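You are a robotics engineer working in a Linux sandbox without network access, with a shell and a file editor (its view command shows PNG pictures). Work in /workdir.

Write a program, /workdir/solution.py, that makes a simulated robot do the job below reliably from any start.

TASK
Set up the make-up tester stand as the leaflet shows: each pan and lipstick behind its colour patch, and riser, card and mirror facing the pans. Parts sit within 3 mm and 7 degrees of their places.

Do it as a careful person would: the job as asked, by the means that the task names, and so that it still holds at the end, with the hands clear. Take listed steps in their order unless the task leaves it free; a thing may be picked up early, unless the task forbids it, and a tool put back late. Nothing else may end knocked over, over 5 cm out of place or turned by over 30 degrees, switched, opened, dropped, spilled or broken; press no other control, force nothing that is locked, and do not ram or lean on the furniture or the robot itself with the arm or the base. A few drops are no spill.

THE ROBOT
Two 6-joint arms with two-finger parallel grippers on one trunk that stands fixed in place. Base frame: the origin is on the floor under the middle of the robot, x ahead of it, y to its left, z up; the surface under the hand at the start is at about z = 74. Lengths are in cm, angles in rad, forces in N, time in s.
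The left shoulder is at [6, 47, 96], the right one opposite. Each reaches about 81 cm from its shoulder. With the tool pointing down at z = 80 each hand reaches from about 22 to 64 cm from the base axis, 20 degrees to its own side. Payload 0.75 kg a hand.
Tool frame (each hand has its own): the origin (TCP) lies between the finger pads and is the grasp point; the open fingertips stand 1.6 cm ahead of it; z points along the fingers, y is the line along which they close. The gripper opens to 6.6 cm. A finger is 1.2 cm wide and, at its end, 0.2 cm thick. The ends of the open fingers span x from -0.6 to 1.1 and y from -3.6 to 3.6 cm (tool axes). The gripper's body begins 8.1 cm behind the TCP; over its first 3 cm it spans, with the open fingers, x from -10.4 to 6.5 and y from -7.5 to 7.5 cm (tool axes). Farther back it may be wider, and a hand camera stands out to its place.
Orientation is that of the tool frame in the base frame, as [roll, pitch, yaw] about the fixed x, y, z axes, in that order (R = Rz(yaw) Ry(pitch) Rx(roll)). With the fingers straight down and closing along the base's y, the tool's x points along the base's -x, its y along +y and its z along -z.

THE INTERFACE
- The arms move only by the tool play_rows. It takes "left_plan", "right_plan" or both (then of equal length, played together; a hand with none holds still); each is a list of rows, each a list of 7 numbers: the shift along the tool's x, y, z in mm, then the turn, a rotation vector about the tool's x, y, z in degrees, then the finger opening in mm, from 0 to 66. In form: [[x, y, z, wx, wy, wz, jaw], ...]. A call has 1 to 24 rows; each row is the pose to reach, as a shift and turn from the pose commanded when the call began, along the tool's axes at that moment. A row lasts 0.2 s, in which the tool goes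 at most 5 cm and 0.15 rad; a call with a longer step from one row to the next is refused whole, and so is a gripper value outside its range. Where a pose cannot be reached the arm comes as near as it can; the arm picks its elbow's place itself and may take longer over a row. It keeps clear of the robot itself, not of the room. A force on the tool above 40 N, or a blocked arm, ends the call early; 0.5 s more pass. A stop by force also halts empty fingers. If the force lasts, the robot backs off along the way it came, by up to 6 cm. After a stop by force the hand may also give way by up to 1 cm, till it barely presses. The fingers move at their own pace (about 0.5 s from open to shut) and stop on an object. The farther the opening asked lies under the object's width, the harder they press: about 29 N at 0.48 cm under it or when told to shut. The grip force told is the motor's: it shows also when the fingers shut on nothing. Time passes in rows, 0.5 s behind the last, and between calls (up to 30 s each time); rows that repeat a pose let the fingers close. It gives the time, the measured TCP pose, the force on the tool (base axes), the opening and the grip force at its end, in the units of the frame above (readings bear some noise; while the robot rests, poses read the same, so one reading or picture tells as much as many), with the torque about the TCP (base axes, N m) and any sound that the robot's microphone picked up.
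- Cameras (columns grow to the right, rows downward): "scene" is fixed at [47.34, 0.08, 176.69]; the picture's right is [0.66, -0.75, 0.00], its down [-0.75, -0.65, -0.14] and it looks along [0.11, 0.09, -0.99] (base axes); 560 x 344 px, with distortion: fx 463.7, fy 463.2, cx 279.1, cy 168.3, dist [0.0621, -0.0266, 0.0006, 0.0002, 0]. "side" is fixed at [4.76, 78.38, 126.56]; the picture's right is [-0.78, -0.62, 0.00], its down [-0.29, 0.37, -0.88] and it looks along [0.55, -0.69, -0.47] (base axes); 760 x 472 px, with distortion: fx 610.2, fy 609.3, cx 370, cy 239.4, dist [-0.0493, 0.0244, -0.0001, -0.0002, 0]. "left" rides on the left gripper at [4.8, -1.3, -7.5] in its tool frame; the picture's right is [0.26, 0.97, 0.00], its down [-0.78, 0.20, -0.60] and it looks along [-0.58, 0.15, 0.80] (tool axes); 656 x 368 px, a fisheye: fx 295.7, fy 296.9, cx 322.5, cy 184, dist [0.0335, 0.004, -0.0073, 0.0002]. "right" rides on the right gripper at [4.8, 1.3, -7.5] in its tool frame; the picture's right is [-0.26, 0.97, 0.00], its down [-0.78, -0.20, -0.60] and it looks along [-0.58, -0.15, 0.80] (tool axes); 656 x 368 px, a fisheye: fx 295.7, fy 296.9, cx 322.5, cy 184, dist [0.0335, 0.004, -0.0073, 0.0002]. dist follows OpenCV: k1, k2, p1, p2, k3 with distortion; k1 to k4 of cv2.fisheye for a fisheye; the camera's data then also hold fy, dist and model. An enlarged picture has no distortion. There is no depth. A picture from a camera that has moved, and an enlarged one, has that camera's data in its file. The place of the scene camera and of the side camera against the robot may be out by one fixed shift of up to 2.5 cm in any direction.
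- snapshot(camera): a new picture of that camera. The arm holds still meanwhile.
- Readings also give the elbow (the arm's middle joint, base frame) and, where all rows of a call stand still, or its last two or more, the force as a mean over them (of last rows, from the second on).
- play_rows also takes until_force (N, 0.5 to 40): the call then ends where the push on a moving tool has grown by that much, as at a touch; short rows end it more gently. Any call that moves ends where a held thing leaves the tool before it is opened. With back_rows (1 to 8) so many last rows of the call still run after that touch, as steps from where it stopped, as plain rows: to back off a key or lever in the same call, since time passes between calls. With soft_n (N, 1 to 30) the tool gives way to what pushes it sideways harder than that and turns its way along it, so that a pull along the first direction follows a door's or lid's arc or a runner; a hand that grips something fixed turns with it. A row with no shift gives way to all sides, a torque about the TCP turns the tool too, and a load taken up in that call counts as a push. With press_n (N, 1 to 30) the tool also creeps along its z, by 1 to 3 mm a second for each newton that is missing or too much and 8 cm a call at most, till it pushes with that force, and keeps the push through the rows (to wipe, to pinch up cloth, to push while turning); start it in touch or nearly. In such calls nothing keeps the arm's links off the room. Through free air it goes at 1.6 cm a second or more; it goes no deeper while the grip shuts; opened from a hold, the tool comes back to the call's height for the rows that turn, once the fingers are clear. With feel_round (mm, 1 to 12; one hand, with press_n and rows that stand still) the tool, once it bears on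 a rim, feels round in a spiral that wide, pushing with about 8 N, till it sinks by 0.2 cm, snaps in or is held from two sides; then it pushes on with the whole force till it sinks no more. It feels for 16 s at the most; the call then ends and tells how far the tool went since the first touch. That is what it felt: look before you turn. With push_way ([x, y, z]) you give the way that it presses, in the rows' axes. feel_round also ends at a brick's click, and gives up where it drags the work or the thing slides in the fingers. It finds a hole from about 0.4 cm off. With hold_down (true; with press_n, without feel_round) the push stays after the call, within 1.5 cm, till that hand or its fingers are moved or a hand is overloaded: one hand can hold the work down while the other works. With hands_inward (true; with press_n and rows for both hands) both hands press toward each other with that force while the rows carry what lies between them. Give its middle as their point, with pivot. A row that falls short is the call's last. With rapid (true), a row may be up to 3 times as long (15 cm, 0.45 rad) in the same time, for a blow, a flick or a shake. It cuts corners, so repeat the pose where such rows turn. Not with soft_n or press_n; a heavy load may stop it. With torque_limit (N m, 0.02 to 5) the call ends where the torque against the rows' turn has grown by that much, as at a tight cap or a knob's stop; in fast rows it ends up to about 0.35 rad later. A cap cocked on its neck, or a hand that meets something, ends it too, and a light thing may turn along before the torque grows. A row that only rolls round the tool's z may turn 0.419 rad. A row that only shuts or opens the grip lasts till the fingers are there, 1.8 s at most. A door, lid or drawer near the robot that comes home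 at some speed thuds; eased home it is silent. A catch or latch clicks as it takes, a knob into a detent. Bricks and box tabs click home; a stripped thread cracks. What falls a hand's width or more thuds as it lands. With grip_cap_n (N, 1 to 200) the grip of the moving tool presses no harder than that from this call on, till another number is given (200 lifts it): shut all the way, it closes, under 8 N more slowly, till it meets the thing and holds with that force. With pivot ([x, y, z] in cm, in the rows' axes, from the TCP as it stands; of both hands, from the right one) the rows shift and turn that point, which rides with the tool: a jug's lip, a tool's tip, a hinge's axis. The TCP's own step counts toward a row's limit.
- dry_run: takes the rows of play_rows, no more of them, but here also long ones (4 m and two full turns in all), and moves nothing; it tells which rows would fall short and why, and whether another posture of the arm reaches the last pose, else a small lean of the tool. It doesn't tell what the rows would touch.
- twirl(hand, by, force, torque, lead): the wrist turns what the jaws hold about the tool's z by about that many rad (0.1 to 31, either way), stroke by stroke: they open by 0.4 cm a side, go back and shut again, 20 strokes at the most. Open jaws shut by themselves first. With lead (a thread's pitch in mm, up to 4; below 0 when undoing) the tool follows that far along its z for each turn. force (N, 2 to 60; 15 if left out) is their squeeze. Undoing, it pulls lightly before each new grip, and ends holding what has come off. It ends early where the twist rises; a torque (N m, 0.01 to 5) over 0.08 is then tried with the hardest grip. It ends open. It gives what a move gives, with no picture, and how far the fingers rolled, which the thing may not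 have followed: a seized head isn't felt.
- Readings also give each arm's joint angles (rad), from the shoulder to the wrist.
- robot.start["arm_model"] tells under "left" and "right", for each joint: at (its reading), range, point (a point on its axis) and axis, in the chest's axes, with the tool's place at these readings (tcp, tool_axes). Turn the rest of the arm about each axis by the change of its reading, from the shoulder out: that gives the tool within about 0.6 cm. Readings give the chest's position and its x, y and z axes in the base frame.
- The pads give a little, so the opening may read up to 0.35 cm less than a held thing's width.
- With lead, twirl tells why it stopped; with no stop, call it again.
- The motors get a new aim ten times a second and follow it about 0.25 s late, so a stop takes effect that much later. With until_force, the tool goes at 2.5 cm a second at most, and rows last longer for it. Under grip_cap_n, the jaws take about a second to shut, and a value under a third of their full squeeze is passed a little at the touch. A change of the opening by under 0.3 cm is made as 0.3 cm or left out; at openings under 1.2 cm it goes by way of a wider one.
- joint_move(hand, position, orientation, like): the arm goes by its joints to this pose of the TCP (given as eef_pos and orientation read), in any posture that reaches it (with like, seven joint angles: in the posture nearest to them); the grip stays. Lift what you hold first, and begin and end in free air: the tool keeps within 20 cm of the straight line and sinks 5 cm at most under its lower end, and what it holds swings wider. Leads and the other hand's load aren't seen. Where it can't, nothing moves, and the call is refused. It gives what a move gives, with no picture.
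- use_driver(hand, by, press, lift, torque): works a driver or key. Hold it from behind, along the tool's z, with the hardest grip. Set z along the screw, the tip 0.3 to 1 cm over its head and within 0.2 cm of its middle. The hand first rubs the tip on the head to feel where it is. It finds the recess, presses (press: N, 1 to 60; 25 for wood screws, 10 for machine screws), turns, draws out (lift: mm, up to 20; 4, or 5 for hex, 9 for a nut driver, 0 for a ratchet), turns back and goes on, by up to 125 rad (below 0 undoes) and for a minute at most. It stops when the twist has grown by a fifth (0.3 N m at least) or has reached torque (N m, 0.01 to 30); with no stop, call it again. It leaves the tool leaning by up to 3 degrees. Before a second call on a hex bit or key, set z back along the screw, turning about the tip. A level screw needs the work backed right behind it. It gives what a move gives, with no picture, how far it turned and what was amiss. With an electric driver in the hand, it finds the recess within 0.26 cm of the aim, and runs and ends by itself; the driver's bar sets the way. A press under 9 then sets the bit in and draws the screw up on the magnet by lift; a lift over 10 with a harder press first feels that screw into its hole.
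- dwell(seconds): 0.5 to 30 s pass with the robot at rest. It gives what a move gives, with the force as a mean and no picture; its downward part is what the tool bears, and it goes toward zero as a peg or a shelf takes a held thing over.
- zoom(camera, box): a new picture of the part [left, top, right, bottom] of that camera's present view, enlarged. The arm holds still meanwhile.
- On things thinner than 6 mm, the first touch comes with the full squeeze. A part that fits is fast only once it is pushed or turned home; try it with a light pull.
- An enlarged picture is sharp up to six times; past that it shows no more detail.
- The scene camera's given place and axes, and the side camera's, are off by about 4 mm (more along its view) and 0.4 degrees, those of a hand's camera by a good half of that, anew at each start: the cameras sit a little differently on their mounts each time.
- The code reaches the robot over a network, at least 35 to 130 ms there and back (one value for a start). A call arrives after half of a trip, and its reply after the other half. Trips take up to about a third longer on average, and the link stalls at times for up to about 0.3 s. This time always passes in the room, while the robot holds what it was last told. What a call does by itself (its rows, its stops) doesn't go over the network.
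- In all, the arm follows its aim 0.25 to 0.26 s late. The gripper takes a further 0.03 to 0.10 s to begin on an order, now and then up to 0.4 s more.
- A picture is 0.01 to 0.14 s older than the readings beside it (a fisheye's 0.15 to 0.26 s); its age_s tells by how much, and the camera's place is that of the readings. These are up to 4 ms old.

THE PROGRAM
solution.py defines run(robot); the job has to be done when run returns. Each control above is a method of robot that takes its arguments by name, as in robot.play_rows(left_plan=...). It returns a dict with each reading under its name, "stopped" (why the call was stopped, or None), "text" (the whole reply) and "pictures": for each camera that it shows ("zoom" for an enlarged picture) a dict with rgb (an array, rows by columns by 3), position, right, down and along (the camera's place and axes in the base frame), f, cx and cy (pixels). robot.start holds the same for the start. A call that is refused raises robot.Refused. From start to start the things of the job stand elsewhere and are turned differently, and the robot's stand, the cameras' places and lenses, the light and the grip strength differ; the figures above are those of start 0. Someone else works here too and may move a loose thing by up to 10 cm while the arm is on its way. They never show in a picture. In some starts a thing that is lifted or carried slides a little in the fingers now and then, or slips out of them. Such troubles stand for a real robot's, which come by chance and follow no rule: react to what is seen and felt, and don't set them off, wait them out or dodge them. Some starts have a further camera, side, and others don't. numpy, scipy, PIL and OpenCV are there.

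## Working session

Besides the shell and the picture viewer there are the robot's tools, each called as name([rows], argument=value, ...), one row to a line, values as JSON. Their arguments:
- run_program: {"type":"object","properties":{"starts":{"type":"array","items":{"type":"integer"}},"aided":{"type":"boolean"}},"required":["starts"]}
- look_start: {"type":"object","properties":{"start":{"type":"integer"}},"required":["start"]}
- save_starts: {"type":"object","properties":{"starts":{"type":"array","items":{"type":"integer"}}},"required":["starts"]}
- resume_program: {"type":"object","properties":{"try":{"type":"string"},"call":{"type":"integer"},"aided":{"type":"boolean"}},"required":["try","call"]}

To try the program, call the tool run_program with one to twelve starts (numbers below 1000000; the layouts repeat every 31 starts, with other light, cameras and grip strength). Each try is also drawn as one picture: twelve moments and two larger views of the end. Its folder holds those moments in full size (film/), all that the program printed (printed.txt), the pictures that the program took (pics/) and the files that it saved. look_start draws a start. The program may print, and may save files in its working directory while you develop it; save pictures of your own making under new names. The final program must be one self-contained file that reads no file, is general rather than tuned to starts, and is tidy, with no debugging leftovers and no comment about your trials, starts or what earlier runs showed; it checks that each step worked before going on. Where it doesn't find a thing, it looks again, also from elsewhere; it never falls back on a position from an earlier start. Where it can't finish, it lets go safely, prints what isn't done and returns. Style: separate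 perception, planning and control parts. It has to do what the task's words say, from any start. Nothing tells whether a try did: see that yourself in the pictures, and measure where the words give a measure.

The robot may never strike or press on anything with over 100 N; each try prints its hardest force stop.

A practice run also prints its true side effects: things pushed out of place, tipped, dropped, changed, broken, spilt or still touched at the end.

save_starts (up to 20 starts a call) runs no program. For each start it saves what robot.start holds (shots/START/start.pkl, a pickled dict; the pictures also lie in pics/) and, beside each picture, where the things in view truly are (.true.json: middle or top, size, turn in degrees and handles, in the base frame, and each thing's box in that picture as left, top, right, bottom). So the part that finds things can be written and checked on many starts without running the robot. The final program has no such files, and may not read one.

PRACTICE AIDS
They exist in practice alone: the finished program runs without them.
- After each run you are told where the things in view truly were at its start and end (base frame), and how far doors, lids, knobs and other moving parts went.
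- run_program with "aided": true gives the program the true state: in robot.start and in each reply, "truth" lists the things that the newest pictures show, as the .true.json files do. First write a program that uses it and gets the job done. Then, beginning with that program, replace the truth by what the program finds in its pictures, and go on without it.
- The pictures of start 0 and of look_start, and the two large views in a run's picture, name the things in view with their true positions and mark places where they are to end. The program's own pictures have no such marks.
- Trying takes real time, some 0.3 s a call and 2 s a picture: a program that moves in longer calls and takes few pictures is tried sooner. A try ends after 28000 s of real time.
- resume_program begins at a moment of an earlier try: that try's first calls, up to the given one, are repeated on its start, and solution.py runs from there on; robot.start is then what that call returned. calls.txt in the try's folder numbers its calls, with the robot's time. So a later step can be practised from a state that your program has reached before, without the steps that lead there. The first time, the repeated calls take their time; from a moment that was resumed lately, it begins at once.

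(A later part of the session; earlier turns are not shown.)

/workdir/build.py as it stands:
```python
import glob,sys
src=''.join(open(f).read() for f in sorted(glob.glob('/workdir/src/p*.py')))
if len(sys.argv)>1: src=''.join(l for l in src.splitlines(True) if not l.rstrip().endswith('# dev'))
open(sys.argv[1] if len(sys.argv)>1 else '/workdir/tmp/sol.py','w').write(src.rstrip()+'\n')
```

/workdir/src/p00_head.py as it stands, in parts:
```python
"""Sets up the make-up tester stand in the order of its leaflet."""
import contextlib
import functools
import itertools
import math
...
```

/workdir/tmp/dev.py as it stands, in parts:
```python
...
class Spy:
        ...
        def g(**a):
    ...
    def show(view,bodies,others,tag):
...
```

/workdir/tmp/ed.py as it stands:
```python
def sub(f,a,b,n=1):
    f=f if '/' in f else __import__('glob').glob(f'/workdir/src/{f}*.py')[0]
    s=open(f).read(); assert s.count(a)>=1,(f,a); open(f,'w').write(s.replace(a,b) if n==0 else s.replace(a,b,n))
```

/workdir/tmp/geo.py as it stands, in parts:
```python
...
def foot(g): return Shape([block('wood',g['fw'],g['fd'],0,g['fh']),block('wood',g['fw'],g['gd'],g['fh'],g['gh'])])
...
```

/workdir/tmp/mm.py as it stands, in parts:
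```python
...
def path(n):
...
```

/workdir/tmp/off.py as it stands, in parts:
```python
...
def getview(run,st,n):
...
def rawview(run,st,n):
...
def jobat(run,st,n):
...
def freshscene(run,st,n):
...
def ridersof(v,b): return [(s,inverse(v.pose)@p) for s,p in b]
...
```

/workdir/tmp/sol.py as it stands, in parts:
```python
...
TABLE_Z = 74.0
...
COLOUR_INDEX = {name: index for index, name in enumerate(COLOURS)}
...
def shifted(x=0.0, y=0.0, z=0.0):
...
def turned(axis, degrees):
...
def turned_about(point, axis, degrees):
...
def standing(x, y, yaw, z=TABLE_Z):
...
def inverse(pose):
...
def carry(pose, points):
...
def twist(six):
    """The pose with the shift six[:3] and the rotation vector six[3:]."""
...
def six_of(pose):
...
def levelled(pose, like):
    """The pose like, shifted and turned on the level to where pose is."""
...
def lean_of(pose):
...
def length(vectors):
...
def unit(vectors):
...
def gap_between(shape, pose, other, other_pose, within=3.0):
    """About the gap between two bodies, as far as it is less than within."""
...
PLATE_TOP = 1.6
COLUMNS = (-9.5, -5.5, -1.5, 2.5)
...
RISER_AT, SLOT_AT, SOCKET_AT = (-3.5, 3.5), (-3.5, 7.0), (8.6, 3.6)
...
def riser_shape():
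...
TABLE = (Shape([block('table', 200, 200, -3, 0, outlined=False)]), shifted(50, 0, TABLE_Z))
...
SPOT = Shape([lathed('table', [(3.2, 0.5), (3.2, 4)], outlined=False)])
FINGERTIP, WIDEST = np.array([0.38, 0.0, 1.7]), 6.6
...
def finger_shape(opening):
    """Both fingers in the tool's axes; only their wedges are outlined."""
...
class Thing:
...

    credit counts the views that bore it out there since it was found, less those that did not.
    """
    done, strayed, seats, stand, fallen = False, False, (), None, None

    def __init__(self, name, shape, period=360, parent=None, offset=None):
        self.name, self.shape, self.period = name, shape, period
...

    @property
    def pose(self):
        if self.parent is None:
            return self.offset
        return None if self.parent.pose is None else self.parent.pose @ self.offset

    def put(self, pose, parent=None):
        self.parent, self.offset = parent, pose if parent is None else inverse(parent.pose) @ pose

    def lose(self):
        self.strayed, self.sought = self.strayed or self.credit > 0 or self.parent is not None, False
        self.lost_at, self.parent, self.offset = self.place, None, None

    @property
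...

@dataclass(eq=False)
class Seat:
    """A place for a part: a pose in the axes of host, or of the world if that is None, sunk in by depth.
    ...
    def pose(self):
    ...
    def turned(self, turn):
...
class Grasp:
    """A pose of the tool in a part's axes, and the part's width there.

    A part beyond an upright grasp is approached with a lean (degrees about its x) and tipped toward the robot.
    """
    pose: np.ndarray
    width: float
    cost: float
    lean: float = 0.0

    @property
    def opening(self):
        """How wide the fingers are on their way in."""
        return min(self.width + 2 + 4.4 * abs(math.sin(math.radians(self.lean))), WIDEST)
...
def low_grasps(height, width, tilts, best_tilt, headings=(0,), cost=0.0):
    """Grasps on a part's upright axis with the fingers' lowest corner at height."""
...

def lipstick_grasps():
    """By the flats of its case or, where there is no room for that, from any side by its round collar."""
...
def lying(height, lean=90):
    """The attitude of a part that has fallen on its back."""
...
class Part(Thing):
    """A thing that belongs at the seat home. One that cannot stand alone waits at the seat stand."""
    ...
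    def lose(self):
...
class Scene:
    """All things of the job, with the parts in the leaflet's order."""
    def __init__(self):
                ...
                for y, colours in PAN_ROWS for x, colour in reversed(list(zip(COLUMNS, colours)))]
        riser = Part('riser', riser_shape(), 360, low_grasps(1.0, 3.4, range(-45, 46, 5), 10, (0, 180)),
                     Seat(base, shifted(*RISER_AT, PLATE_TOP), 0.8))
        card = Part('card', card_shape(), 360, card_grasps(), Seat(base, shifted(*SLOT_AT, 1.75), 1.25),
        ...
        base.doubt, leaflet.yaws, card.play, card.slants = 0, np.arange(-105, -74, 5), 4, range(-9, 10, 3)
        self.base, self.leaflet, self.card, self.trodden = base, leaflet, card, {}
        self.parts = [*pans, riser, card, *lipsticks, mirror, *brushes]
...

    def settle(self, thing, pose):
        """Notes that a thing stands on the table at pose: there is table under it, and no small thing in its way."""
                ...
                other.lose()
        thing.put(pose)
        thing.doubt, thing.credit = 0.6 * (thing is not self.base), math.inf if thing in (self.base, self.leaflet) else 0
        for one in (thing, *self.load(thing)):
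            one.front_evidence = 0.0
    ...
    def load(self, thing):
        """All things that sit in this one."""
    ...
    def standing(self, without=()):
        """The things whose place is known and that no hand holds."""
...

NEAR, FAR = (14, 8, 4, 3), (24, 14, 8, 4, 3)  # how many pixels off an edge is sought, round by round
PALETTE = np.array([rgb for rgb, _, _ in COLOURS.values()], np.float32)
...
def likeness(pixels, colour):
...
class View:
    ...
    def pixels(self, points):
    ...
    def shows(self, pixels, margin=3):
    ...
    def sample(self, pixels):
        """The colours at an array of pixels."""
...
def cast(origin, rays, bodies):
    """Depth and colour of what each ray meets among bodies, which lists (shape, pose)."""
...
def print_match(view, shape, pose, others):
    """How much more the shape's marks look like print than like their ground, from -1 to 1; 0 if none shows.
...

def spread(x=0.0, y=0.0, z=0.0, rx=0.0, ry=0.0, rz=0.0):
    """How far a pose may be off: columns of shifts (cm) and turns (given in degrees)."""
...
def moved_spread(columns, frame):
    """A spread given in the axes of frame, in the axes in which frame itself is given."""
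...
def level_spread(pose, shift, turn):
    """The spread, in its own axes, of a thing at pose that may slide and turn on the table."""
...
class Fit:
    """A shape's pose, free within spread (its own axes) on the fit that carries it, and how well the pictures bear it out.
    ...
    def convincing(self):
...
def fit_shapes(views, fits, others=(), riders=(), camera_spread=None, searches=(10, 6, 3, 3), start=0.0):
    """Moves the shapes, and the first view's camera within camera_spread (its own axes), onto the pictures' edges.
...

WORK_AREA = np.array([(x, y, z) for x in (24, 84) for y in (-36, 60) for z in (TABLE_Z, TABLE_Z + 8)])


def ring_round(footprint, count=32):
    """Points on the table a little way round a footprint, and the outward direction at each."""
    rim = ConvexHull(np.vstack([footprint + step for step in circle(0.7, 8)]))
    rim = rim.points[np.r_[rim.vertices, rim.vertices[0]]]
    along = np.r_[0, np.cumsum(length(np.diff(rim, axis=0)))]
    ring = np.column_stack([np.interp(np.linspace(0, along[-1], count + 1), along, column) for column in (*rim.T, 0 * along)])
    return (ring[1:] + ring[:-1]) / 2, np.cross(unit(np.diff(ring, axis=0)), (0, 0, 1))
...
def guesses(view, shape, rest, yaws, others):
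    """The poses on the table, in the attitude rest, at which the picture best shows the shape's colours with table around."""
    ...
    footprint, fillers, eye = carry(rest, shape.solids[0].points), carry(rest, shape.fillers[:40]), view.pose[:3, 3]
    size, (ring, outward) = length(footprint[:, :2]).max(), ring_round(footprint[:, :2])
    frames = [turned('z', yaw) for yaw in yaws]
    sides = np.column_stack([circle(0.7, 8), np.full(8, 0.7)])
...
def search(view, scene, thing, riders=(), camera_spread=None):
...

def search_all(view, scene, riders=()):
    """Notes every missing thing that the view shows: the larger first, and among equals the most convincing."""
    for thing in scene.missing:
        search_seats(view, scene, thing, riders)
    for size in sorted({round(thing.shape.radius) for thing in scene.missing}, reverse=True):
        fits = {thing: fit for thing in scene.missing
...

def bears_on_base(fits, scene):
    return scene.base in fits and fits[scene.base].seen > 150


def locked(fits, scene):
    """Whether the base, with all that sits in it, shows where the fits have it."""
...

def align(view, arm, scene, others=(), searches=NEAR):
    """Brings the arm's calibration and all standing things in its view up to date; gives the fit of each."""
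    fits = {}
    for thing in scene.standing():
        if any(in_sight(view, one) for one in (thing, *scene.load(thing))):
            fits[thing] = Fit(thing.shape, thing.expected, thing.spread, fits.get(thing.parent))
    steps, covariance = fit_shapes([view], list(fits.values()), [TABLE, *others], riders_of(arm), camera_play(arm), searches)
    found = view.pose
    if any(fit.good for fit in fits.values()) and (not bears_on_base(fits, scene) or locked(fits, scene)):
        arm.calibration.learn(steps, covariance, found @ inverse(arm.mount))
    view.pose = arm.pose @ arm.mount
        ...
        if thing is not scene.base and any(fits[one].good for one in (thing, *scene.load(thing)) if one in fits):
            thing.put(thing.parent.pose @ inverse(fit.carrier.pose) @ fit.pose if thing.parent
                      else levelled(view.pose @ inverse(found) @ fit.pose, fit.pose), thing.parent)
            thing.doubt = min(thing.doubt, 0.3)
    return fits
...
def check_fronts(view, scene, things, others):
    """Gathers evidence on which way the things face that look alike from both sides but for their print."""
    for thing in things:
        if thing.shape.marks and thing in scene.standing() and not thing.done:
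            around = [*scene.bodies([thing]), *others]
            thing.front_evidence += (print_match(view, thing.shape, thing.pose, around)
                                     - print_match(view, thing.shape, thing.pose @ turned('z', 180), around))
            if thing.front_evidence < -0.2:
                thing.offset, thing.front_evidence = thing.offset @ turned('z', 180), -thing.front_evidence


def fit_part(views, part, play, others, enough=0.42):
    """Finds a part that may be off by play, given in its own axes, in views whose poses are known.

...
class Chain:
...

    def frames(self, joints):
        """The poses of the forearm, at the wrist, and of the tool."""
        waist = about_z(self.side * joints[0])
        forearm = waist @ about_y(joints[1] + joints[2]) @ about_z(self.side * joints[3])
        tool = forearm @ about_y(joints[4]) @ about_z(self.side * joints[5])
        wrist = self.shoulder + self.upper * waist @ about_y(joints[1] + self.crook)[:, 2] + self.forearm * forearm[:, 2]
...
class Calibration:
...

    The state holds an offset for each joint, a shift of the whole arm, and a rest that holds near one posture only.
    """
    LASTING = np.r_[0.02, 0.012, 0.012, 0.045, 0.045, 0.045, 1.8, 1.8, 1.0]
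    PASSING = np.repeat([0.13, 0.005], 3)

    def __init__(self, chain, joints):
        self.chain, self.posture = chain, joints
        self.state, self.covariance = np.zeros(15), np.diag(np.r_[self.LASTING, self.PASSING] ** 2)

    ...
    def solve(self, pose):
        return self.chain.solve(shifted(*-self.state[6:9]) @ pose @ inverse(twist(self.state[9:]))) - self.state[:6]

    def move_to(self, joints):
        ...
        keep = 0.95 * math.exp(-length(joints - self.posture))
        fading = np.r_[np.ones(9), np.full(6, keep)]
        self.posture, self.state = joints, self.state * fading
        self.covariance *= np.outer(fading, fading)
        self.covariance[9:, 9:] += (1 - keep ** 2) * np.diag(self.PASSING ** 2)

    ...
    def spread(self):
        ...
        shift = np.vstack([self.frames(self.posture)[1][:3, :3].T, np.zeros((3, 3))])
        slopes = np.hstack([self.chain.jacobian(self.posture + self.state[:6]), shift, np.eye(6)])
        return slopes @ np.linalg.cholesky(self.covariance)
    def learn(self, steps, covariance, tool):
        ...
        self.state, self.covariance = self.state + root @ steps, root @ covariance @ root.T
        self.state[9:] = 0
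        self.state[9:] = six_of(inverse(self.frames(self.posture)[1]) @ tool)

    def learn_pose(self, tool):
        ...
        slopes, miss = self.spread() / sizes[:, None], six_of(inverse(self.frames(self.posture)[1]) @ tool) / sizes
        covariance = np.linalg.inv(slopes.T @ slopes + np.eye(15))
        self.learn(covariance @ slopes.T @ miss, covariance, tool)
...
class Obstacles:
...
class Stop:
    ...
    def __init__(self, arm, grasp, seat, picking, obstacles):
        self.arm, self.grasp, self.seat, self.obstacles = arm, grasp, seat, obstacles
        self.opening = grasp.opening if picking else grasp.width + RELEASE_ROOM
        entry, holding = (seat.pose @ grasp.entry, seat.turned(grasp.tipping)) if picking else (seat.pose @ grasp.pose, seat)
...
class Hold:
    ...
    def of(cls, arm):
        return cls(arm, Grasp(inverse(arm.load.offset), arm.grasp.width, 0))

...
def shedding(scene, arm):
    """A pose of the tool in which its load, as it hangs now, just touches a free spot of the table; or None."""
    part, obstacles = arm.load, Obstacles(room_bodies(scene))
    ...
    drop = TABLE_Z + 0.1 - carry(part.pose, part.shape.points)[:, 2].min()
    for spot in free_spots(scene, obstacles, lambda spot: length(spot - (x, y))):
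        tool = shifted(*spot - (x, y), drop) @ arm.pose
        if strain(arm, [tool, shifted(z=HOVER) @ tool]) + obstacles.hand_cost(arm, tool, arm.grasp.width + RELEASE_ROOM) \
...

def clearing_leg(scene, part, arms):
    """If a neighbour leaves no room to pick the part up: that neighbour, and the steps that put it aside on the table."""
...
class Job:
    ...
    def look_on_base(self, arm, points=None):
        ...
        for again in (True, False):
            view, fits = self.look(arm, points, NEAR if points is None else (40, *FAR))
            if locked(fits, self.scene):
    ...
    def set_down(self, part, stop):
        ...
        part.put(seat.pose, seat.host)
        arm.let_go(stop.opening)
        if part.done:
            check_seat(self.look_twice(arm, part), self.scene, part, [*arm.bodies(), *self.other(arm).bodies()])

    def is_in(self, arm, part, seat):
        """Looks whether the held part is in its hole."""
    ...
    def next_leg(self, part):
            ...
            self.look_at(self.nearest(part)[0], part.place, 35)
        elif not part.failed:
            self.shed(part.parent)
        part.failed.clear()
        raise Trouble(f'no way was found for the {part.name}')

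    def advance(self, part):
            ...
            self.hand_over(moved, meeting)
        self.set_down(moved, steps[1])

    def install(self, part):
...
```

```bash
cd /workdir && cat > tmp/e.py <<'E'
import sys; sys.path.insert(0,'/workdir/tmp')
from ed import sub
sub('p45','''    The state holds an offset for each joint, a shift of the whole arm, and a rest that holds near one posture only.
    """
    LASTING = np.r_[0.02, 0.012, 0.012, 0.045, 0.045, 0.045, 1.8, 1.8, 1.0]
''','''    The state holds an offset for each joint, a shift of the whole arm, an offset of the tool on its wrist,
    and a further one that holds near one posture only.
    """
    LASTING = np.r_[0.02, 0.012, 0.012, 0.045, 0.045, 0.045, 1.8, 1.8, 1.0, 0.18, 0.1, 0.15, 0.005, 0.005, 0.001]
''')
sub('p45',"np.zeros(15), np.diag(np.r_[self.LASTING","np.zeros(21), np.diag(np.r_[self.LASTING")
sub('p45','''    def frames(self, joints):
        forearm, tool = self.chain.frames(joints + self.state[:6])
        shift = shifted(*self.state[6:9])
        return shift @ forearm, shift @ tool @ twist(self.state[9:])
''','''    @property
    def tool_offset(self):
        return twist(self.state[9:15] + self.state[15:])

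    def frames(self, joints):
        forearm, tool = self.chain.frames(joints + self.state[:6])
        shift = shifted(*self.state[6:9])
        return shift @ forearm, shift @ tool @ self.tool_offset
''')
sub('p45',"inverse(twist(self.state[9:])))","inverse(self.tool_offset))")
sub('p45',"np.r_[np.ones(9), np.full(6, keep)]","np.r_[np.ones(15), np.full(6, keep)]")
sub('p45',"self.covariance[9:, 9:] +=","self.covariance[15:, 15:] +=")
sub('p45',"shift, np.eye(6)])","shift, np.eye(6), np.eye(6)])")
sub('p45','''        self.state[9:] = 0
        self.state[9:] = six_of(''','''        self.state[15:] += six_of(''')
sub('p45',"slopes + np.eye(15))","slopes + np.eye(len(self.state)))")
sub('p38','''    fits = {}
    for thing in scene.standing():
        if any(in_sight(view, one) for one in (thing, *scene.load(thing))):
            fits[thing] = Fit(thing.shape, thing.expected, thing.spread, fits.get(thing.parent))
    steps, covariance = fit_shapes([view], list(fits.values()), [TABLE, *others], riders_of(arm), camera_play(arm), searches)
    found = view.pose
    if any(fit.good for fit in fits.values()) and (not bears_on_base(fits, scene) or locked(fits, scene)):
''','''    def fitted(widths, latitude):
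        view.pose, fits = arm.pose @ arm.mount, {}
        for thing in scene.standing():
            if any(in_sight(view, one) for one in (thing, *scene.load(thing))):
                fits[thing] = Fit(thing.shape, thing.expected, thing.spread, fits.get(thing.parent))
        steps, covariance = fit_shapes([view], list(fits.values()), [TABLE, *others], riders_of(arm), latitude * camera_play(arm), widths)
        return fits, view.pose, latitude * steps, latitude ** 2 * covariance

    result = fitted(searches, 1)
    if adrift(result[0], scene) and locked((wider := fitted(FARTHEST, 2))[0], scene):
        result = wider
    fits, found, steps, covariance = result
    if any(fit.good for fit in fits.values()) and not adrift(fits, scene):
''')
sub('p38','''def bears_on_base(fits, scene):
    return scene.base in fits and fits[scene.base].seen > 150


''','')
sub('p38','''def align(view''','''def adrift(fits, scene):
    """Whether much of the base should show, and does not."""
    return scene.base in fits and fits[scene.base].seen > 150 and not locked(fits, scene)


def align(view''')
sub('p30',"NEAR, FAR = (14, 8, 4, 3), (24, 14, 8, 4, 3)  # how many pixels off an edge is sought, round by round","NEAR, FAR, FARTHEST = (14, 8, 4, 3), (24, 14, 8, 4, 3), (40, 24, 14, 8, 4, 3)  # how many pixels off an edge is sought, round by round")
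sub('p70',"else (40, *FAR))","else FARTHEST)")
E
python3 tmp/e.py && python3 build.py && cat > tmp/x6.py <<'E'
import sys; sys.path.insert(0,'/workdir/tmp')
from off import *
def upgraded(job):
    for a in job.arms:
        c=a.calibration
        if len(c.state)==15:
            new=Calibration(c.chain,c.posture); k=np.r_[0:9,15:21]; new.state[k]=c.state; new.covariance[np.ix_(k,k)]=c.covariance; a.calibration=new
    return job
if __name__=='__main__':
    job=upgraded(jobat(30,106,384)); sc=job.scene; L=load('runs/030_start106/looks.pkl'); part=[p for p in sc.parts if p.name=='mirror'][0]
    r=[r for r in L if r.get('n')==422][0]; p=[p for p in L if p.get('ns')==[422,423]][0]; M=load('runs/030_start106/moves.pkl')
    arm=job.arms[0]; arm.joints=[m for m in M if m['arm']=='left' and m['n']<422][-1]['end']
    part.parent=arm; part.offset=inverse(r['tool'])@p['pose']; arm.load=part; arm.grasp=min(part.grasps,key=lambda g:length(six_of(part.offset@g.pose)*(1,1,1,10,10,10)))
    print(carry(inverse(part.offset),FINGERTIP).round(2),180-lean_of(inverse(part.offset)))
    ob=Obstacles(room_bodies(sc,[part])); h=Hold.of(arm)
    for turn in part.turns:
        s=Stop(arm,h.grasp,part.home,False,ob); print(s.strain,s.cost,[round(arm.chain.room(arm.calibration.solve(t)),2) for t in s.tools])
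    picks={(arm,h.grasp):[h]}; places=stops(hands_for(part,job.arms),part,part.home,False,ob)
    print([(s.arm.name,round(s.cost,1),s.grasp.width,carry(s.grasp.pose,FINGERTIP).round(1).tolist(),round(180-lean_of(s.grasp.pose))) for s in free_stops(places)])
    t=time.time(); print(passing_leg(part,picks,places),time.time()-t); c,leg=table_leg(sc,part,picks,places,ob); print(c,leg,time.time()-t)
E
python3 tmp/x6.py
```

```text
[1.66 0.08 9.36] 23.973709305534015
100.0 100.0 [np.float64(0.03), np.float64(-0.16), np.float64(0.07)]
[('left', np.float64(0.0), 0.8, [0.0, 0.0, 5.0], 42), ('left', np.float64(0.0), 0.8, [0.0, 0.0, 5.0], 49), ('left', np.float64(0.0), 0.8, [0.0, 0.0, 5.0], 35), ('left', np.float64(0.0), 0.8, [0.0, 0.0, 5.0], 56), ('left', np.float64(0.0), 0.8, [0.0, 0.0, 6.0], 42), ('left', np.float64(0.0), 0.8, [0.0, 0.0, 4.0], 42), ('left', np.float64(0.0), 0.8, [0.0, 0.0, 6.0], 49), ('left', np.float64(0.0), 0.8, [0.0, 0.0, 4.0], 49), ('left', np.float64(0.0), 0.8, [0.0, 0.0, 6.0], 35), ('left', np.float64(0.0), 0.8, [0.0, 0.0, 6.0], 56), ('left', np.float64(0.0), 0.8, [0.0, 0.0, 4.0], 35), ('left', np.float64(0.1), 0.8, [0.0, 0.0, 4.0], 56), ('left', np.float64(0.2), 0.8, [0.0, 0.0, 5.0], 63), ('left', np.float64(0.1), 0.8, [0.0, 0.0, 6.0], 63), ('left', np.float64(0.1), 0.65, [-0.4, 0.0, 10.6], 30), ('left', np.float64(0.4), 0.8, [0.0, 0.0, 4.0], 63), ('left', np.float64(0.5), 0.8, [0.0, 0.0, 5.0], 70), ('left', np.float64(0.4), 0.8, [0.0, 0.0, 6.0], 70), ('left', np.float64(0.7), 0.8, [0.0, 0.0, 4.0], 70), ('left', np.float64(0.8), 0.8, [0.0, 0.0, 5.0], 77), ('left', np.float64(0.7), 0.8, [0.0, 0.0, 6.0], 77), ('left', np.float64(0.0), 0.8, [0.0, 0.0, 5.0], 45), ('left', np.float64(0.0), 0.8, [0.0, 0.0, 6.0], 45), ('left', np.float64(0.0), 0.8, [0.0, 0.0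, 4.0], 45), ('left', np.float64(1.0), 0.8, [0.0, 0.0, 6.0], 84), ('left', np.float64(0.2), 0.8, [0.0, 0.0, 5.0], 60), ('left', np.float64(0.1), 0.8, [0.0, 0.0, 6.0], 60), ('left', np.float64(0.9), 0.8, [0.0, 0.0, 4.0], 60), ('right', np.float64(1.9), 0.65, [0.7, 0.0, 10.3], 60)]
(100.0, None) 0.009029865264892578
100.0 None 1.663886547088623
```

```bash
cd /workdir && sed -n '/== big brush/,$p' runs/030_start102/log.txt | cut -c1-130 | grep -v "^   left\|^   sunk\|  part .*/1[0-9][0-9] " | head -60; sed -n '/== riser/,/== card/p' runs/030_start103/log.txt | cut -c1-130 | head -14
```

```text
== big brush call 565
big brush cost 0.39 [('right', 54, 0.0, 1.2), ('right', 54, 0.0, 1.2)] (2, 0)
  look 570 r 0.13cm 0.2d  0.1s
  look 572 r 0.02cm 0.0d  0.2s
  look 574 r 0.10cm 0.1d  0.1s
Trouble: the fingers missed the big brush.
big brush cost 0.46 [('right', 60, 0.0, 1.2), ('right', 60, 0.0, 1.2)] (2, 0)
  look 580 r 0.03cm 0.0d  0.2s
  look 582 r 0.10cm 0.1d  0.1s
  look 588 r 0.24cm 0.1d base:0.9/0.8/392 0.8s
  look 589 l 0.24cm 0.4d base:1.0/0.9/421 0.8s
  part [588, 589] 0.71/0.88/399 [-0.09  0.   -0.15] [0.  1.4 0. ]
  look 593 r 0.07cm 0.2d base:0.9/0.8/368 blueP:0.5/0.2/48 1.0s
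  look 594 l 0.03cm 0.1d base:1.0/0.9/419 0.8s
  part [593, 594] 0.71/0.93/398 [ 0.02 -0.01  0.01] [-0.  -0.3  0. ]
   miss [-0.12 -0.11  2.9 ] [-0.1 -0.3 -0.1]
  look 599 r 0.02cm 0.0d base:0.9/0.8/364 0.9s
  look 600 l 0.04cm 0.1d base:1.0/0.9/421 1.2s
  part [599, 600] 0.72/0.93/400 [-0.01 -0.01 -0.02] [-0.  0.  0.]
   miss [ 0.03 -0.01  2.93] [ 0.  -0.1 -0. ]
  look 603 r 0.02cm 0.1d base:0.8/0.9/286 blueP:0.4/0.3/46 card:0.2/0.1/71 1.0s
  look 604 l 0.00cm 0.1d base:1.0/0.8/425 0.9s
  part [603, 604] 0.62/0.95/330 [-0.01  0.    0.01] [ 0.2  0.7 -0. ]
   seen [ 0.1  -0.09  0.06] [-0.1  0.8  0.1]
  look 607 r 0.12cm 0.2d base:0.9/0.9/470 0.9s
  look 608 l 0.01cm 0.0d base:1.0/0.9/424 0.9s
  part [607, 608] 0.79/0.98/336 [-0.01 -0.02  0.01] [-0.2  0.1 -0. ]
== slim brush call 608
slim brush cost 0.1 [('right', 42, 0.0, 0.76), ('right', 42, 0.0, 0.76)] (2, 0)
  look 611 r 0.19cm 0.2d  0.1s
  look 613 r 0.04cm 0.2d  0.1s
  look 620 r 0.13cm 0.3d base:0.9/0.9/534 card:0.4/0.3/40 0.8s
  look 621 l 0.06cm 0.1d base:0.9/0.9/337 0.7s
  part [620, 621] 0.52/0.74/278 [0.12 0.1  0.06] [0.9 0.3 0. ]
  look 625 r 0.03cm 0.1d base:0.9/0.9/543 0.9s
  look 626 l 0.03cm 0.0d base:0.9/0.9/378 0.7s
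  part [625, 626] 0.60/0.86/261 [-0.02  0.04  0.01] [0.6 0.3 0. ]
   miss [-0.16 -0.11  2.9 ] [-0.4  0.7 -0.1]
  look 631 r 0.04cm 0.1d base:0.9/0.9/542 0.8s
  look 632 l 0.05cm 0.0d base:0.9/0.9/371 0.8s
  part [631, 632] 0.58/0.83/263 [ 0.01  0.02 -0.01] [ 0.5 -0.1  0. ]
   miss [-0.01  0.01  3.02] [ 0.  -0.3 -0.2]
  STOPPED 634 stopped in row 8 (right hand): the held thing left the tool; the commanded pose is now the measured one | 'est posit
Trouble: the slim brush slipped out of the fingers.
  look 639 r 0.06cm 0.1d base:0.8/0.8/587 1.2s
  found 639 slim brush(55.0,3.2,-91) 0.1s
slim brush cost 0.2 [('right', 42, 0.0, 0.76), ('right', 42, 0.0, 0.76)] (2, 0)
  look 641 r 0.08cm 0.1d base:0.9/0.9/561 1.0s
  look 643 r 0.07cm 0.2d base:0.9/0.9/526 0.9s
  look 649 r 0.03cm 0.2d base:0.9/0.9/534 card:0.2/0.0/37 0.9s
  look 650 l 0.05cm 0.0d base:0.9/0.8/345 0.7s
  part [649, 650] 0.48/0.72/277 [-0.05  0.02  0.02] [ 0.2  0.3 -0. ]
  look 654 r 0.01cm 0.0d base:0.9/0.9/539 1.1s
  look 655 l 0.02cm 0.0d base:0.9/0.9/376 0.8s
  part [654, 655] 0.58/0.80/256 [-0.02  0.01  0.02] [0.1 0.4 0. ]
   miss [-0.09 -0.08  2.82] [-0.1  0.6 -0.1]
  look 658 r 0.04cm 0.1d base:0.9/0.9/488 card:0.4/0.0/39 1.1s
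  look 659 l 0.02cm 0.1d base:0.9/0.9/406 1.3s
   seen [ 0.33 -0.04  0.04] [ 0.  -1.2 -0.1]
  look 662 r 0.08cm 0.2d base:0.9/0.9/562 1.5s
== riser call 209
  look 213 l 0.23cm 0.2d base:0.7/0.9/758 1.5s
riser cost 0.83 [('left', 15, 0.0, 3.4), ('left', 15, 0.0, 3.4)] (2, 0)
  look 215 l 0.10cm 0.2d base:0.9/0.9/401 1.1s
  look 217 l 0.05cm 0.2d base:0.8/0.6/224 0.8s
  STOPPED 221 stopped in row 5 (left hand): the held thing left the tool; the commanded pose is now the measured one | 'est positi
Trouble: the riser slipped out of the fingers.
  look 226 l 0.17cm 0.2d base:0.7/0.9/868 3.6s
  found 226 riser(38.0,15.9,103) 3.9s
  look 228 l 0.13cm 0.0d base:0.7/0.9/757 mirror:0.3/0.7/289 4.6s
riser cost 0.83 [('left', 15, 0.0, 3.4), ('left', 15, 0.0, 3.4)] (2, 0)
  look 230 l 0.10cm 0.2d base:0.8/0.7/414 blueP:0.1/0.5/33 0.8s
  look 232 l 0.05cm 0.2d base:0.9/0.8/261 1.0s
  look 237 l 0.16cm 0.4d base:0.9/0.9/141 mirror:0.3/0.6/30 0.6s
```

```bash
cd /workdir && cat > tmp/x7.py <<'E'
import sys,glob; sys.path.insert(0,'/workdir/tmp')
from off import *
R=Scene().parts[8]
def stat(v,pose,face,others):
    "face: pose of a face (x along, z normal) in riser axes"
    P=pose@face; eye=v.pose[:3,3]; xs=np.arange(-7.6,7.61,.2); pts=np.array([[carry(P,(x,y,0)) for x in xs] for y in (-.5,0,.5)])
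    ray=unit(pts[1]-eye); ok=(ray@P[:3,2]<-.25)&v.shows(v.pixels(pts[1]))&(cast(eye,ray,others)[0]>length(pts[1]-eye))
    if ok.mean()<.6: return None
    L=np.log(v.sample(v.pixels(pts)).mean(0)+.03); out=[]
    for e in (-7.1,-4.9,-3.1,-.9,.9,3.1,4.9,7.1):
        i=int(round((e+7.6)/.2)); 
        if ok[max(i-2,0):i+3].all(): seg=L[max(i-2,0):i+3]; out.append(np.ptp(seg,axis=0).max())
    return np.median(out)
top=shifted(z=2.78); back=shifted(0,1.7,1.39)@turned('x',-90)
T,B=[],[]
for d in sorted(glob.glob('runs/030_*')):
    cams=dict(load(d+'/cams.pkl'))
    for r in load(d+'/looks.pkl'):
        if 'cam' in r and r['n']<60 and 'riser' in r['fits'] and r['fits']['riser'][2]>.6 and length(r['cam'][:3,3]-r['fits']['riser'][0][:3,3])<45:
            v=rawview(30,int(d.split('start')[1]),r['n']); v.pose=r['cam']; b=[(finger_shape(round(r['width'],1)),r['riders'][2])]
            T.append(stat(v,r['fits']['riser'][0],top,b)); B.append(stat(v,r['fits']['riser'][0],back,b))
print('top',np.sort([t for t in T if t is not None]).round(2)[::3]); print('back',np.sort([t for t in B if t is not None]).round(2))
for n in (222,224,227,230,233,424,426):
    r,v,b=getview(28,82,n); pose=standing(40.7,25.3,70)@shifted(0,-1.39,0)@lying(1.7)@turned('z',180)
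    f=Fit(R.shape,pose,level_spread(pose,1,8)); fit_shapes([v],[f],[TABLE,*b],searches=FAR)
    print(n,f'{f.share:.2f}/{f.fill:.2f}/{f.seen}',carry(f.pose,R.shape.middle).round(1),f.pose[:3,2].round(1),'top',stat(v,f.pose,top,b),'back',stat(v,f.pose,back,b))
E
python3 tmp/x7.py
```

```text
top [0.59 0.98 1.07 1.24 1.3  1.34 1.49]
back [0.05 0.05 0.06 0.08 0.09]
222 0.98/0.89/178 [40.1 26.3 75.7] [-0.9  0.4  0. ] top 0.6581677 back 0.08488411
224 0.91/0.98/150 [40.1 26.3 75.7] [-0.9  0.4  0. ] top None back 0.24691617
227 0.98/0.95/178 [40.2 26.2 75.7] [-0.9  0.4  0. ] top 0.5415726 back 0.0581035
230 0.91/0.97/77 [40.1 26.3 75.7] [-0.9  0.4  0. ] top None back 0.139261
233 0.98/0.95/178 [40.2 26.2 75.7] [-0.9  0.4  0. ] top 0.4899825 back 0.047147155
424 0.98/0.97/178 [40.2 26.2 75.7] [-0.9  0.4  0. ] top 0.42436802 back 0.050527096
426 0.99/0.96/178 [40.2 26.2 75.7] [-0.9  0.4  0. ] top 0.53778696 back 0.047126234
```

```bash
cd /workdir && cp -r src tmp/src_ctx10b && cat > tmp/e.py <<'E'
import sys; sys.path.insert(0,'/workdir/tmp')
from ed import sub
sub('p00',"import contextlib\n","import contextlib\nimport copy\n")
# things
sub('p25','''    credit counts the views that bore it out there since it was found, less those that did not.
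    """
    done, strayed, seats, stand, fallen = False, False, (), None, None
''','''    credit counts the views that bore it out there since it was found, less those that did not.
    One that is perched has dropped onto other things, and may lie askew.
    """
    done, strayed, dropped, perched, seats, stand, fallen = False, False, False, False, (), None, None
''')
sub('p25','''        self.parent, self.offset = parent, pose if parent is None else inverse(parent.pose) @ pose
''','''        self.parent, self.offset = parent, pose if parent is None else inverse(parent.pose) @ pose
        self.perched &= parent is None
''')
sub('p25','''        self.strayed, self.sought = self.strayed or self.credit > 0 or self.parent is not None, False
        self.lost_at, self.parent, self.offset = self.place, None, None
''','''        self.dropped |= self.parent is not None
        self.strayed |= self.credit > 0 or self.dropped
        self.lost_at, self.parent, self.offset, self.sought = self.place, None, None, False
''')
sub('p25','''        if self.parent is None:
            return level_spread(self.pose, self.doubt, turn)
''','''        if self.perched:
            return askew_spread(self.shape, self.doubt, turn + 1)
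        if self.parent is None:
            return level_spread(self.pose, self.doubt, turn)
''')
sub('p25','''tipped toward the robot.
    """''','''tipped toward the robot.
    With a grasp that has a righting, the part cannot be stood up: it is let go in that attitude and tips onto its foot.
    """''')
sub('p25','''    lean: float = 0.0

    @property
    def opening''','''    lean: float = 0.0
    righting: np.ndarray = None

    @property
    def opening''')
sub('p25','''def lipstick_grasps():''','''def riser_grasps():
    """By its front and back or, if it lies on one of these, by its top and bottom."""
    return low_grasps(1.0, 3.4, range(-45, 46, 5), 10, (0, 180)) + [
        Grasp(inverse(shifted(y=-1.39 * side) @ lying(1.7, 90 * side)) @ grasp.pose, grasp.width, grasp.cost,
              righting=turned_about((0, 1.7 * side, 0), 'x', -36 * side))
        for side in (-1, 1) for grasp in low_grasps(1.8, 2.78, range(-30, 31, 10), 0, (0, 180))]


def lipstick_grasps():''')
sub('p25','''        riser = Part('riser', riser_shape(), 360, low_grasps(1.0, 3.4, range(-45, 46, 5), 10, (0, 180)),
                     Seat(base, shifted(*RISER_AT, PLATE_TOP), 0.8))''','''        riser = Part('riser', riser_shape(), 360, riser_grasps(), Seat(base, shifted(*RISER_AT, PLATE_TOP), 0.8), fallen=lying(1.7))''')
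sub('p25',"self.base, self.leaflet, self.card, self.trodden = base, leaflet, card, {}","self.base, self.leaflet, self.riser, self.card, self.trodden = base, leaflet, riser, card, {}")
sub('p25','''    def settle(self, thing, pose):''','''    def settle(self, thing, pose, perched=False):''')
sub('p25','''        thing.put(pose)
        thing.doubt, thing.credit =''','''        thing.put(pose)
        thing.perched = perched
        thing.doubt, thing.credit =''')
# vision
sub('p30','''def spread(x=0.0''','''def hole_match(view, shape, pose, others):
    """How clearly the top of the riser shows the rims of its holes, from -1 to 1; 0 if it does not show."""
    eye = view.pose[:3, 3]
    rims = carry(pose, [(x - RISER_AT[0] + side, 0, shape.points[:, 2].max()) for x in COLUMNS for side in (-1.1, 1.1)])
    rays, pixels = unit(rims - eye), view.pixels(rims[:, None] + np.linspace(-0.4, 0.4, 5)[:, None] * pose[:3, 0])
    seen = (rays @ pose[:3, 2] < -0.25) & (cast(eye, rays, others)[0] > length(rims - eye)) & view.shows(pixels).all(1)
    contrast = np.ptp(np.log(view.sample(pixels) + 0.03), axis=1).max(1)
    return np.mean(seen * np.clip(contrast / 0.25 - 1, -1, 1))


def unexplained(view, bodies):
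    """A copy of the view in which all that looks like one of the bodies is painted over as table."""
    pixels = np.dstack(np.meshgrid(*(np.arange(0, side, 2) for side in view.size)))
    rays = unit(np.dstack([(pixels - view.centre) / view.focal, np.ones(pixels.shape[:2])])) @ view.pose[:3, :3].T
    colour = cast(view.pose[:3, 3], rays.reshape(-1, 3), bodies)[1].reshape(pixels.shape[:2])
    known = np.uint8((colour >= 0) & (likeness(view.image[::2, ::2], colour) > 0.3))
    known = cv2.resize(cv2.morphologyEx(known, cv2.MORPH_CLOSE, np.ones((3, 3))), tuple(view.size))
    rest = copy.copy(view)
    rest.image = np.where(known[..., None], PALETTE[COLOUR_INDEX['table']], view.image)
    rest.maps, rest.mapped = np.zeros_like(view.maps), set()
    return rest


def spread(x=0.0''')
sub('p30','''@dataclass(eq=False)
class Fit:''','''def askew_spread(shape, shift, turn):
    """The spread of a shape that may shift and turn about its middle in every way."""
    return moved_spread(spread(shift, shift, shift, turn, turn, turn), shifted(*shape.middle))


@dataclass(eq=False)
class Fit:''')
# survey
sub('p35','''    size, (ring, outward) = length(footprint[:, :2]).max(), ring_round(footprint[:, :2])
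''','''    size, (ring, outward) = length(footprint[:, :2]).max(), ring_round(footprint)
''')
sub('p35','''    """Points on the table a little way round a footprint, and the outward direction at each."""
    rim = ConvexHull(np.vstack([footprint + step''','''    """Points a little way round a footprint, level with its lowest one, and the outward direction at each."""
    rim = ConvexHull(np.vstack([footprint[:, :2] + step''')
sub('p35',"for column in (*rim.T, 0 * along)])","for column in rim.T])\n    ring = np.insert(ring, 2, footprint[:, 2].min(), axis=1)")
sub('p35','''def search_all(view, scene, riders=()):
    """Notes every missing thing that the view shows: the larger first, and among equals the most convincing."""
    for thing in scene.missing:
        search_seats(view, scene, thing, riders)
''','''def search_perches(view, scene, part, riders):
    """Notes a dropped part if the view shows it lying on other things, and not just as well on the table."""
    plain, bodies, fits = search(view, scene, part, riders), scene.bodies(), []
    if plain and plain.share > 0.8:
        return
    hiding = [*bodies, *((rider, view.pose @ pose) for rider, pose in riders)]
    novel = unexplained(view, [TABLE, *hiding])
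    for (rest, yaws), height in itertools.product(part.rests, PERCHES):
        for pose in guesses(novel, part.shape, shifted(z=height) @ rest, yaws, hiding)[:3]:
            fits.append(Fit(part.shape, pose, askew_spread(part.shape, 0.6, 12)))
            fit_shapes([view], fits[-1:], [TABLE, *bodies], riders, searches=FAR)
    for fit in sorted(fits, key=merit, reverse=True):
        gap = min(gap_between(part.shape, fit.pose, *body) for body in bodies)
        if fit.convincing and fit.in_view and abs(gap) < 0.7 and not (plain and fit.share < plain.share + 0.1):
            scene.settle(part, fit.pose, perched=True)
            return


def search_all(view, scene, riders=()):
    """Notes every missing thing that the view shows: the larger first, and among equals the most convincing."""
    for thing in scene.missing:
        search_seats(view, scene, thing, riders)
        if thing.pose is None and thing.dropped and not thing.sought:
            search_perches(view, scene, thing, riders)
''')
sub('p35','''for z in (TABLE_Z, TABLE_Z + 8)])
''','''for z in (TABLE_Z, TABLE_Z + 8)])
PERCHES = (0.8, 1.7, 2.7, 4.2)  # heights over the table at which a dropped part may come to rest on the base
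''')
# look
sub('p38','''            thing.put(thing.parent.pose @ inverse(fit.carrier.pose) @ fit.pose if thing.parent
                      else levelled(view.pose @ inverse(found) @ fit.pose, fit.pose), thing.parent)
''','''            pose = (thing.parent.pose @ inverse(fit.carrier.pose) if thing.parent else view.pose @ inverse(found)) @ fit.pose
            thing.put(pose if thing.parent or thing.perched else levelled(pose, fit.pose), thing.parent)
''')
sub('p38','''    """Gathers evidence on which way the things face that look alike from both sides but for their print."""
    for thing in things:
        if thing.shape.marks and thing in scene.standing() and not thing.done:
            around = [*scene.bodies([thing]), *others]
            thing.front_evidence += (print_match(view, thing.shape, thing.pose, around)
                                     - print_match(view, thing.shape, thing.pose @ turned('z', 180), around))
            if thing.front_evidence < -0.2:
                thing.offset, thing.front_evidence = thing.offset @ turned('z', 180), -thing.front_evidence
''','''    """Gathers evidence on which way the things face that look alike from both sides but for their print.

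    Of a riser that has toppled, it matters instead which way its holes face.
    """
    for thing in things:
        if thing.shape.marks and thing in scene.standing() and not thing.done:
            match, axis = (hole_match, 'y') if thing is scene.riser and lean_of(thing.pose) > 45 else (print_match, 'z')
            around, flip = [*scene.bodies([thing]), *others], turned_about(thing.shape.middle, axis, 180)
            thing.front_evidence += match(view, thing.shape, thing.pose, around) - match(view, thing.shape, thing.pose @ flip, around)
            if thing.front_evidence < -0.2:
                thing.offset, thing.front_evidence = thing.offset @ flip, -thing.front_evidence
''')
# planning
sub('p50','''        self.arm, self.grasp, self.seat, self.obstacles = arm, grasp, seat, obstacles
''','''        if grasp.righting is not None and seat.host is None and not picking:
            seat = Seat(None, seat.offset @ grasp.righting)
        self.arm, self.grasp, self.seat, self.obstacles = arm, grasp, seat, obstacles
''')
sub('p50',"cls(arm, Grasp(inverse(arm.load.offset), arm.grasp.width, 0))","cls(arm, replace(arm.grasp, pose=inverse(arm.load.offset), cost=0, lean=0))")
sub('p50','''    for spot in free_spots(scene, obstacles, lambda spot: length(spot - (x, y))):
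''','''
    def risk(spot):
        return length(spot - (x, y)) + 20 * obstacles.crowding(SPOT, standing(*spot, 0), 0, 2 * part.shape.radius)

    for spot in free_spots(scene, obstacles, risk):
''')
sub('p50','''just touches a free spot of the table; or None."""''','''just touches the table where it has room to topple; or None."""''')
sub('p50','''def clearing_leg(''','''def relay_leg(scene, part, arms):
    """Steps that hand a held part to the other arm only for that to hand it back in a better grasp; or None."""
    hold = Hold.of(part.parent)
    held, hands = {(hold.arm, hold.grasp): [hold]}, [(arm, grasp) for arm, grasp in hands_for(part, arms) if not grasp.lean]
    relays = {hand: [Hold(*hand)] for hand in hands if passing_leg(part, held, {hand: [Hold(*hand)]})[1]}
    back = passing_leg(part, relays, stops(hands, part, part.home, False, Obstacles(room_bodies(scene))))[1]
    return back and passing_leg(part, held, {(back[0].arm, back[0].grasp): [back[0]]})[1]


def clearing_leg(''')
# job
sub('p70','''        arm.let_go(stop.opening)
        if part.done:
''','''        arm.let_go(stop.opening)
        if stop.grasp.righting is not None:
            part.lose()
        if part.done:
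''')
sub('p70','''        elif not part.failed:
            self.shed(part.parent)
''','''        elif not part.failed:
            if part.stand and (steps := relay_leg(self.scene, part, self.arms)):
                return part, steps
            self.shed(part.parent)
''')
sub('p70','''        self.set_down(moved, steps[1])
''','''        if isinstance(steps[1], Stop):
            self.set_down(moved, steps[1])
''')
E
python3 tmp/e.py && python3 build.py && cat >> tmp/x6.py <<'E'
    t=time.time(); steps=relay_leg(sc,part,job.arms); print(steps and (steps[1].arm.name,steps[1].grasp.width,carry(steps[1].grasp.pose,FINGERTIP).round(1),steps[2].cost),time.time()-t)
    t=time.time(); T=shedding(sc,arm); print((T@part.offset)[:3,3].round(1),time.time()-t)
E
sed -i 's/^    print(\[(s.arm.name.*$//' tmp/x6.py; python3 tmp/x6.py
cat > tmp/x8.py <<'E'
import sys; sys.path.insert(0,'/workdir/tmp')
from off import *
from x6 import upgraded
for run,st,n0,ns in ((28,82,210,(222,224,227,230,424)),(30,103,209,(226,228,230))):
  for n in ns:
    sc=freshscene(run,st,n0); r,v,b=getview(run,st,n); R=sc.riser; R.dropped=True; R.lose(); t=time.time()
    search_all(v,sc,ridersof(v,b))
    if R.pose is None: print(n,'none'); continue
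    z0=R.pose[:3,2].round(1); check_fronts(v,sc,[R],b); print(n,R.perched,carry(R.pose,R.shape.middle).round(1),z0,R.pose[:3,2].round(1),R.pose[:3,1].round(1),round(R.front_evidence,2),f'{time.time()-t:.1f}s')
    if n==222:
        job=upgraded(jobat(run,st,n0)); t=time.time(); c,steps=plan(sc,R,job.arms); print(c,[(s.arm.name,s.grasp.width,round(s.cost,2),s.seat.pose[:3,3].round(1),s.tools[0][:3,2].round(2)) for s in steps],time.time()-t)
E
python3 tmp/x8.py
```

```text
[1.66 0.08 9.36] 23.973709305534015
100.0 100.0 [np.float64(0.03), np.float64(-0.16), np.float64(0.07)]
(100.0, None) 1.132627010345459
100.0 None 3.286949872970581
('right', 0.8, array([0., 0., 5.]), np.float64(1.0839629734601572)) 4.951267719268799
[44.  40.7 74.1] 0.36898350715637207
222 False [40.1 26.4 75.4] [0. 0. 1.] [0. 0. 1.] [-0.9  0.4  0. ] 0.78 6.9s
0.5766085254117028 [('left', 3.4, np.float64(0.0), array([40.1, 26.4, 74. ]), array([ 0.06,  0.16, -0.98])), ('left', 3.4, np.float64(0.58), array([58.5, 24.7, 75.6]), array([-0.  , -0.17, -0.98]))] 0.07978677749633789
224 False [41.4 29.7 75.7] [-0.9  0.4  0. ] [-0.9  0.4  0. ] [ 0. -0.  1.] 0.0 6.3s
227 False [40.4 26.2 75.4] [0. 0. 1.] [0. 0. 1.] [-0.9  0.4  0. ] 0.9 3.6s
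230 none
424 False [40.5 26.1 75.4] [0. 0. 1.] [0. 0. 1.] [-0.9  0.4  0. ] 0.83 3.4s
226 False [38.  15.9 75.4] [0. 0. 1.] [0. 0. 1.] [-1.  -0.2  0. ] 0.0 7.8s
228 False [38.  15.9 75.4] [0. 0. 1.] [0. 0. 1.] [1.  0.2 0. ] 0.68 4.0s
230 False [38.  15.9 75.4] [0. 0. 1.] [0. 0. 1.] [-1.  -0.2  0. ] 0.0 3.0s
```

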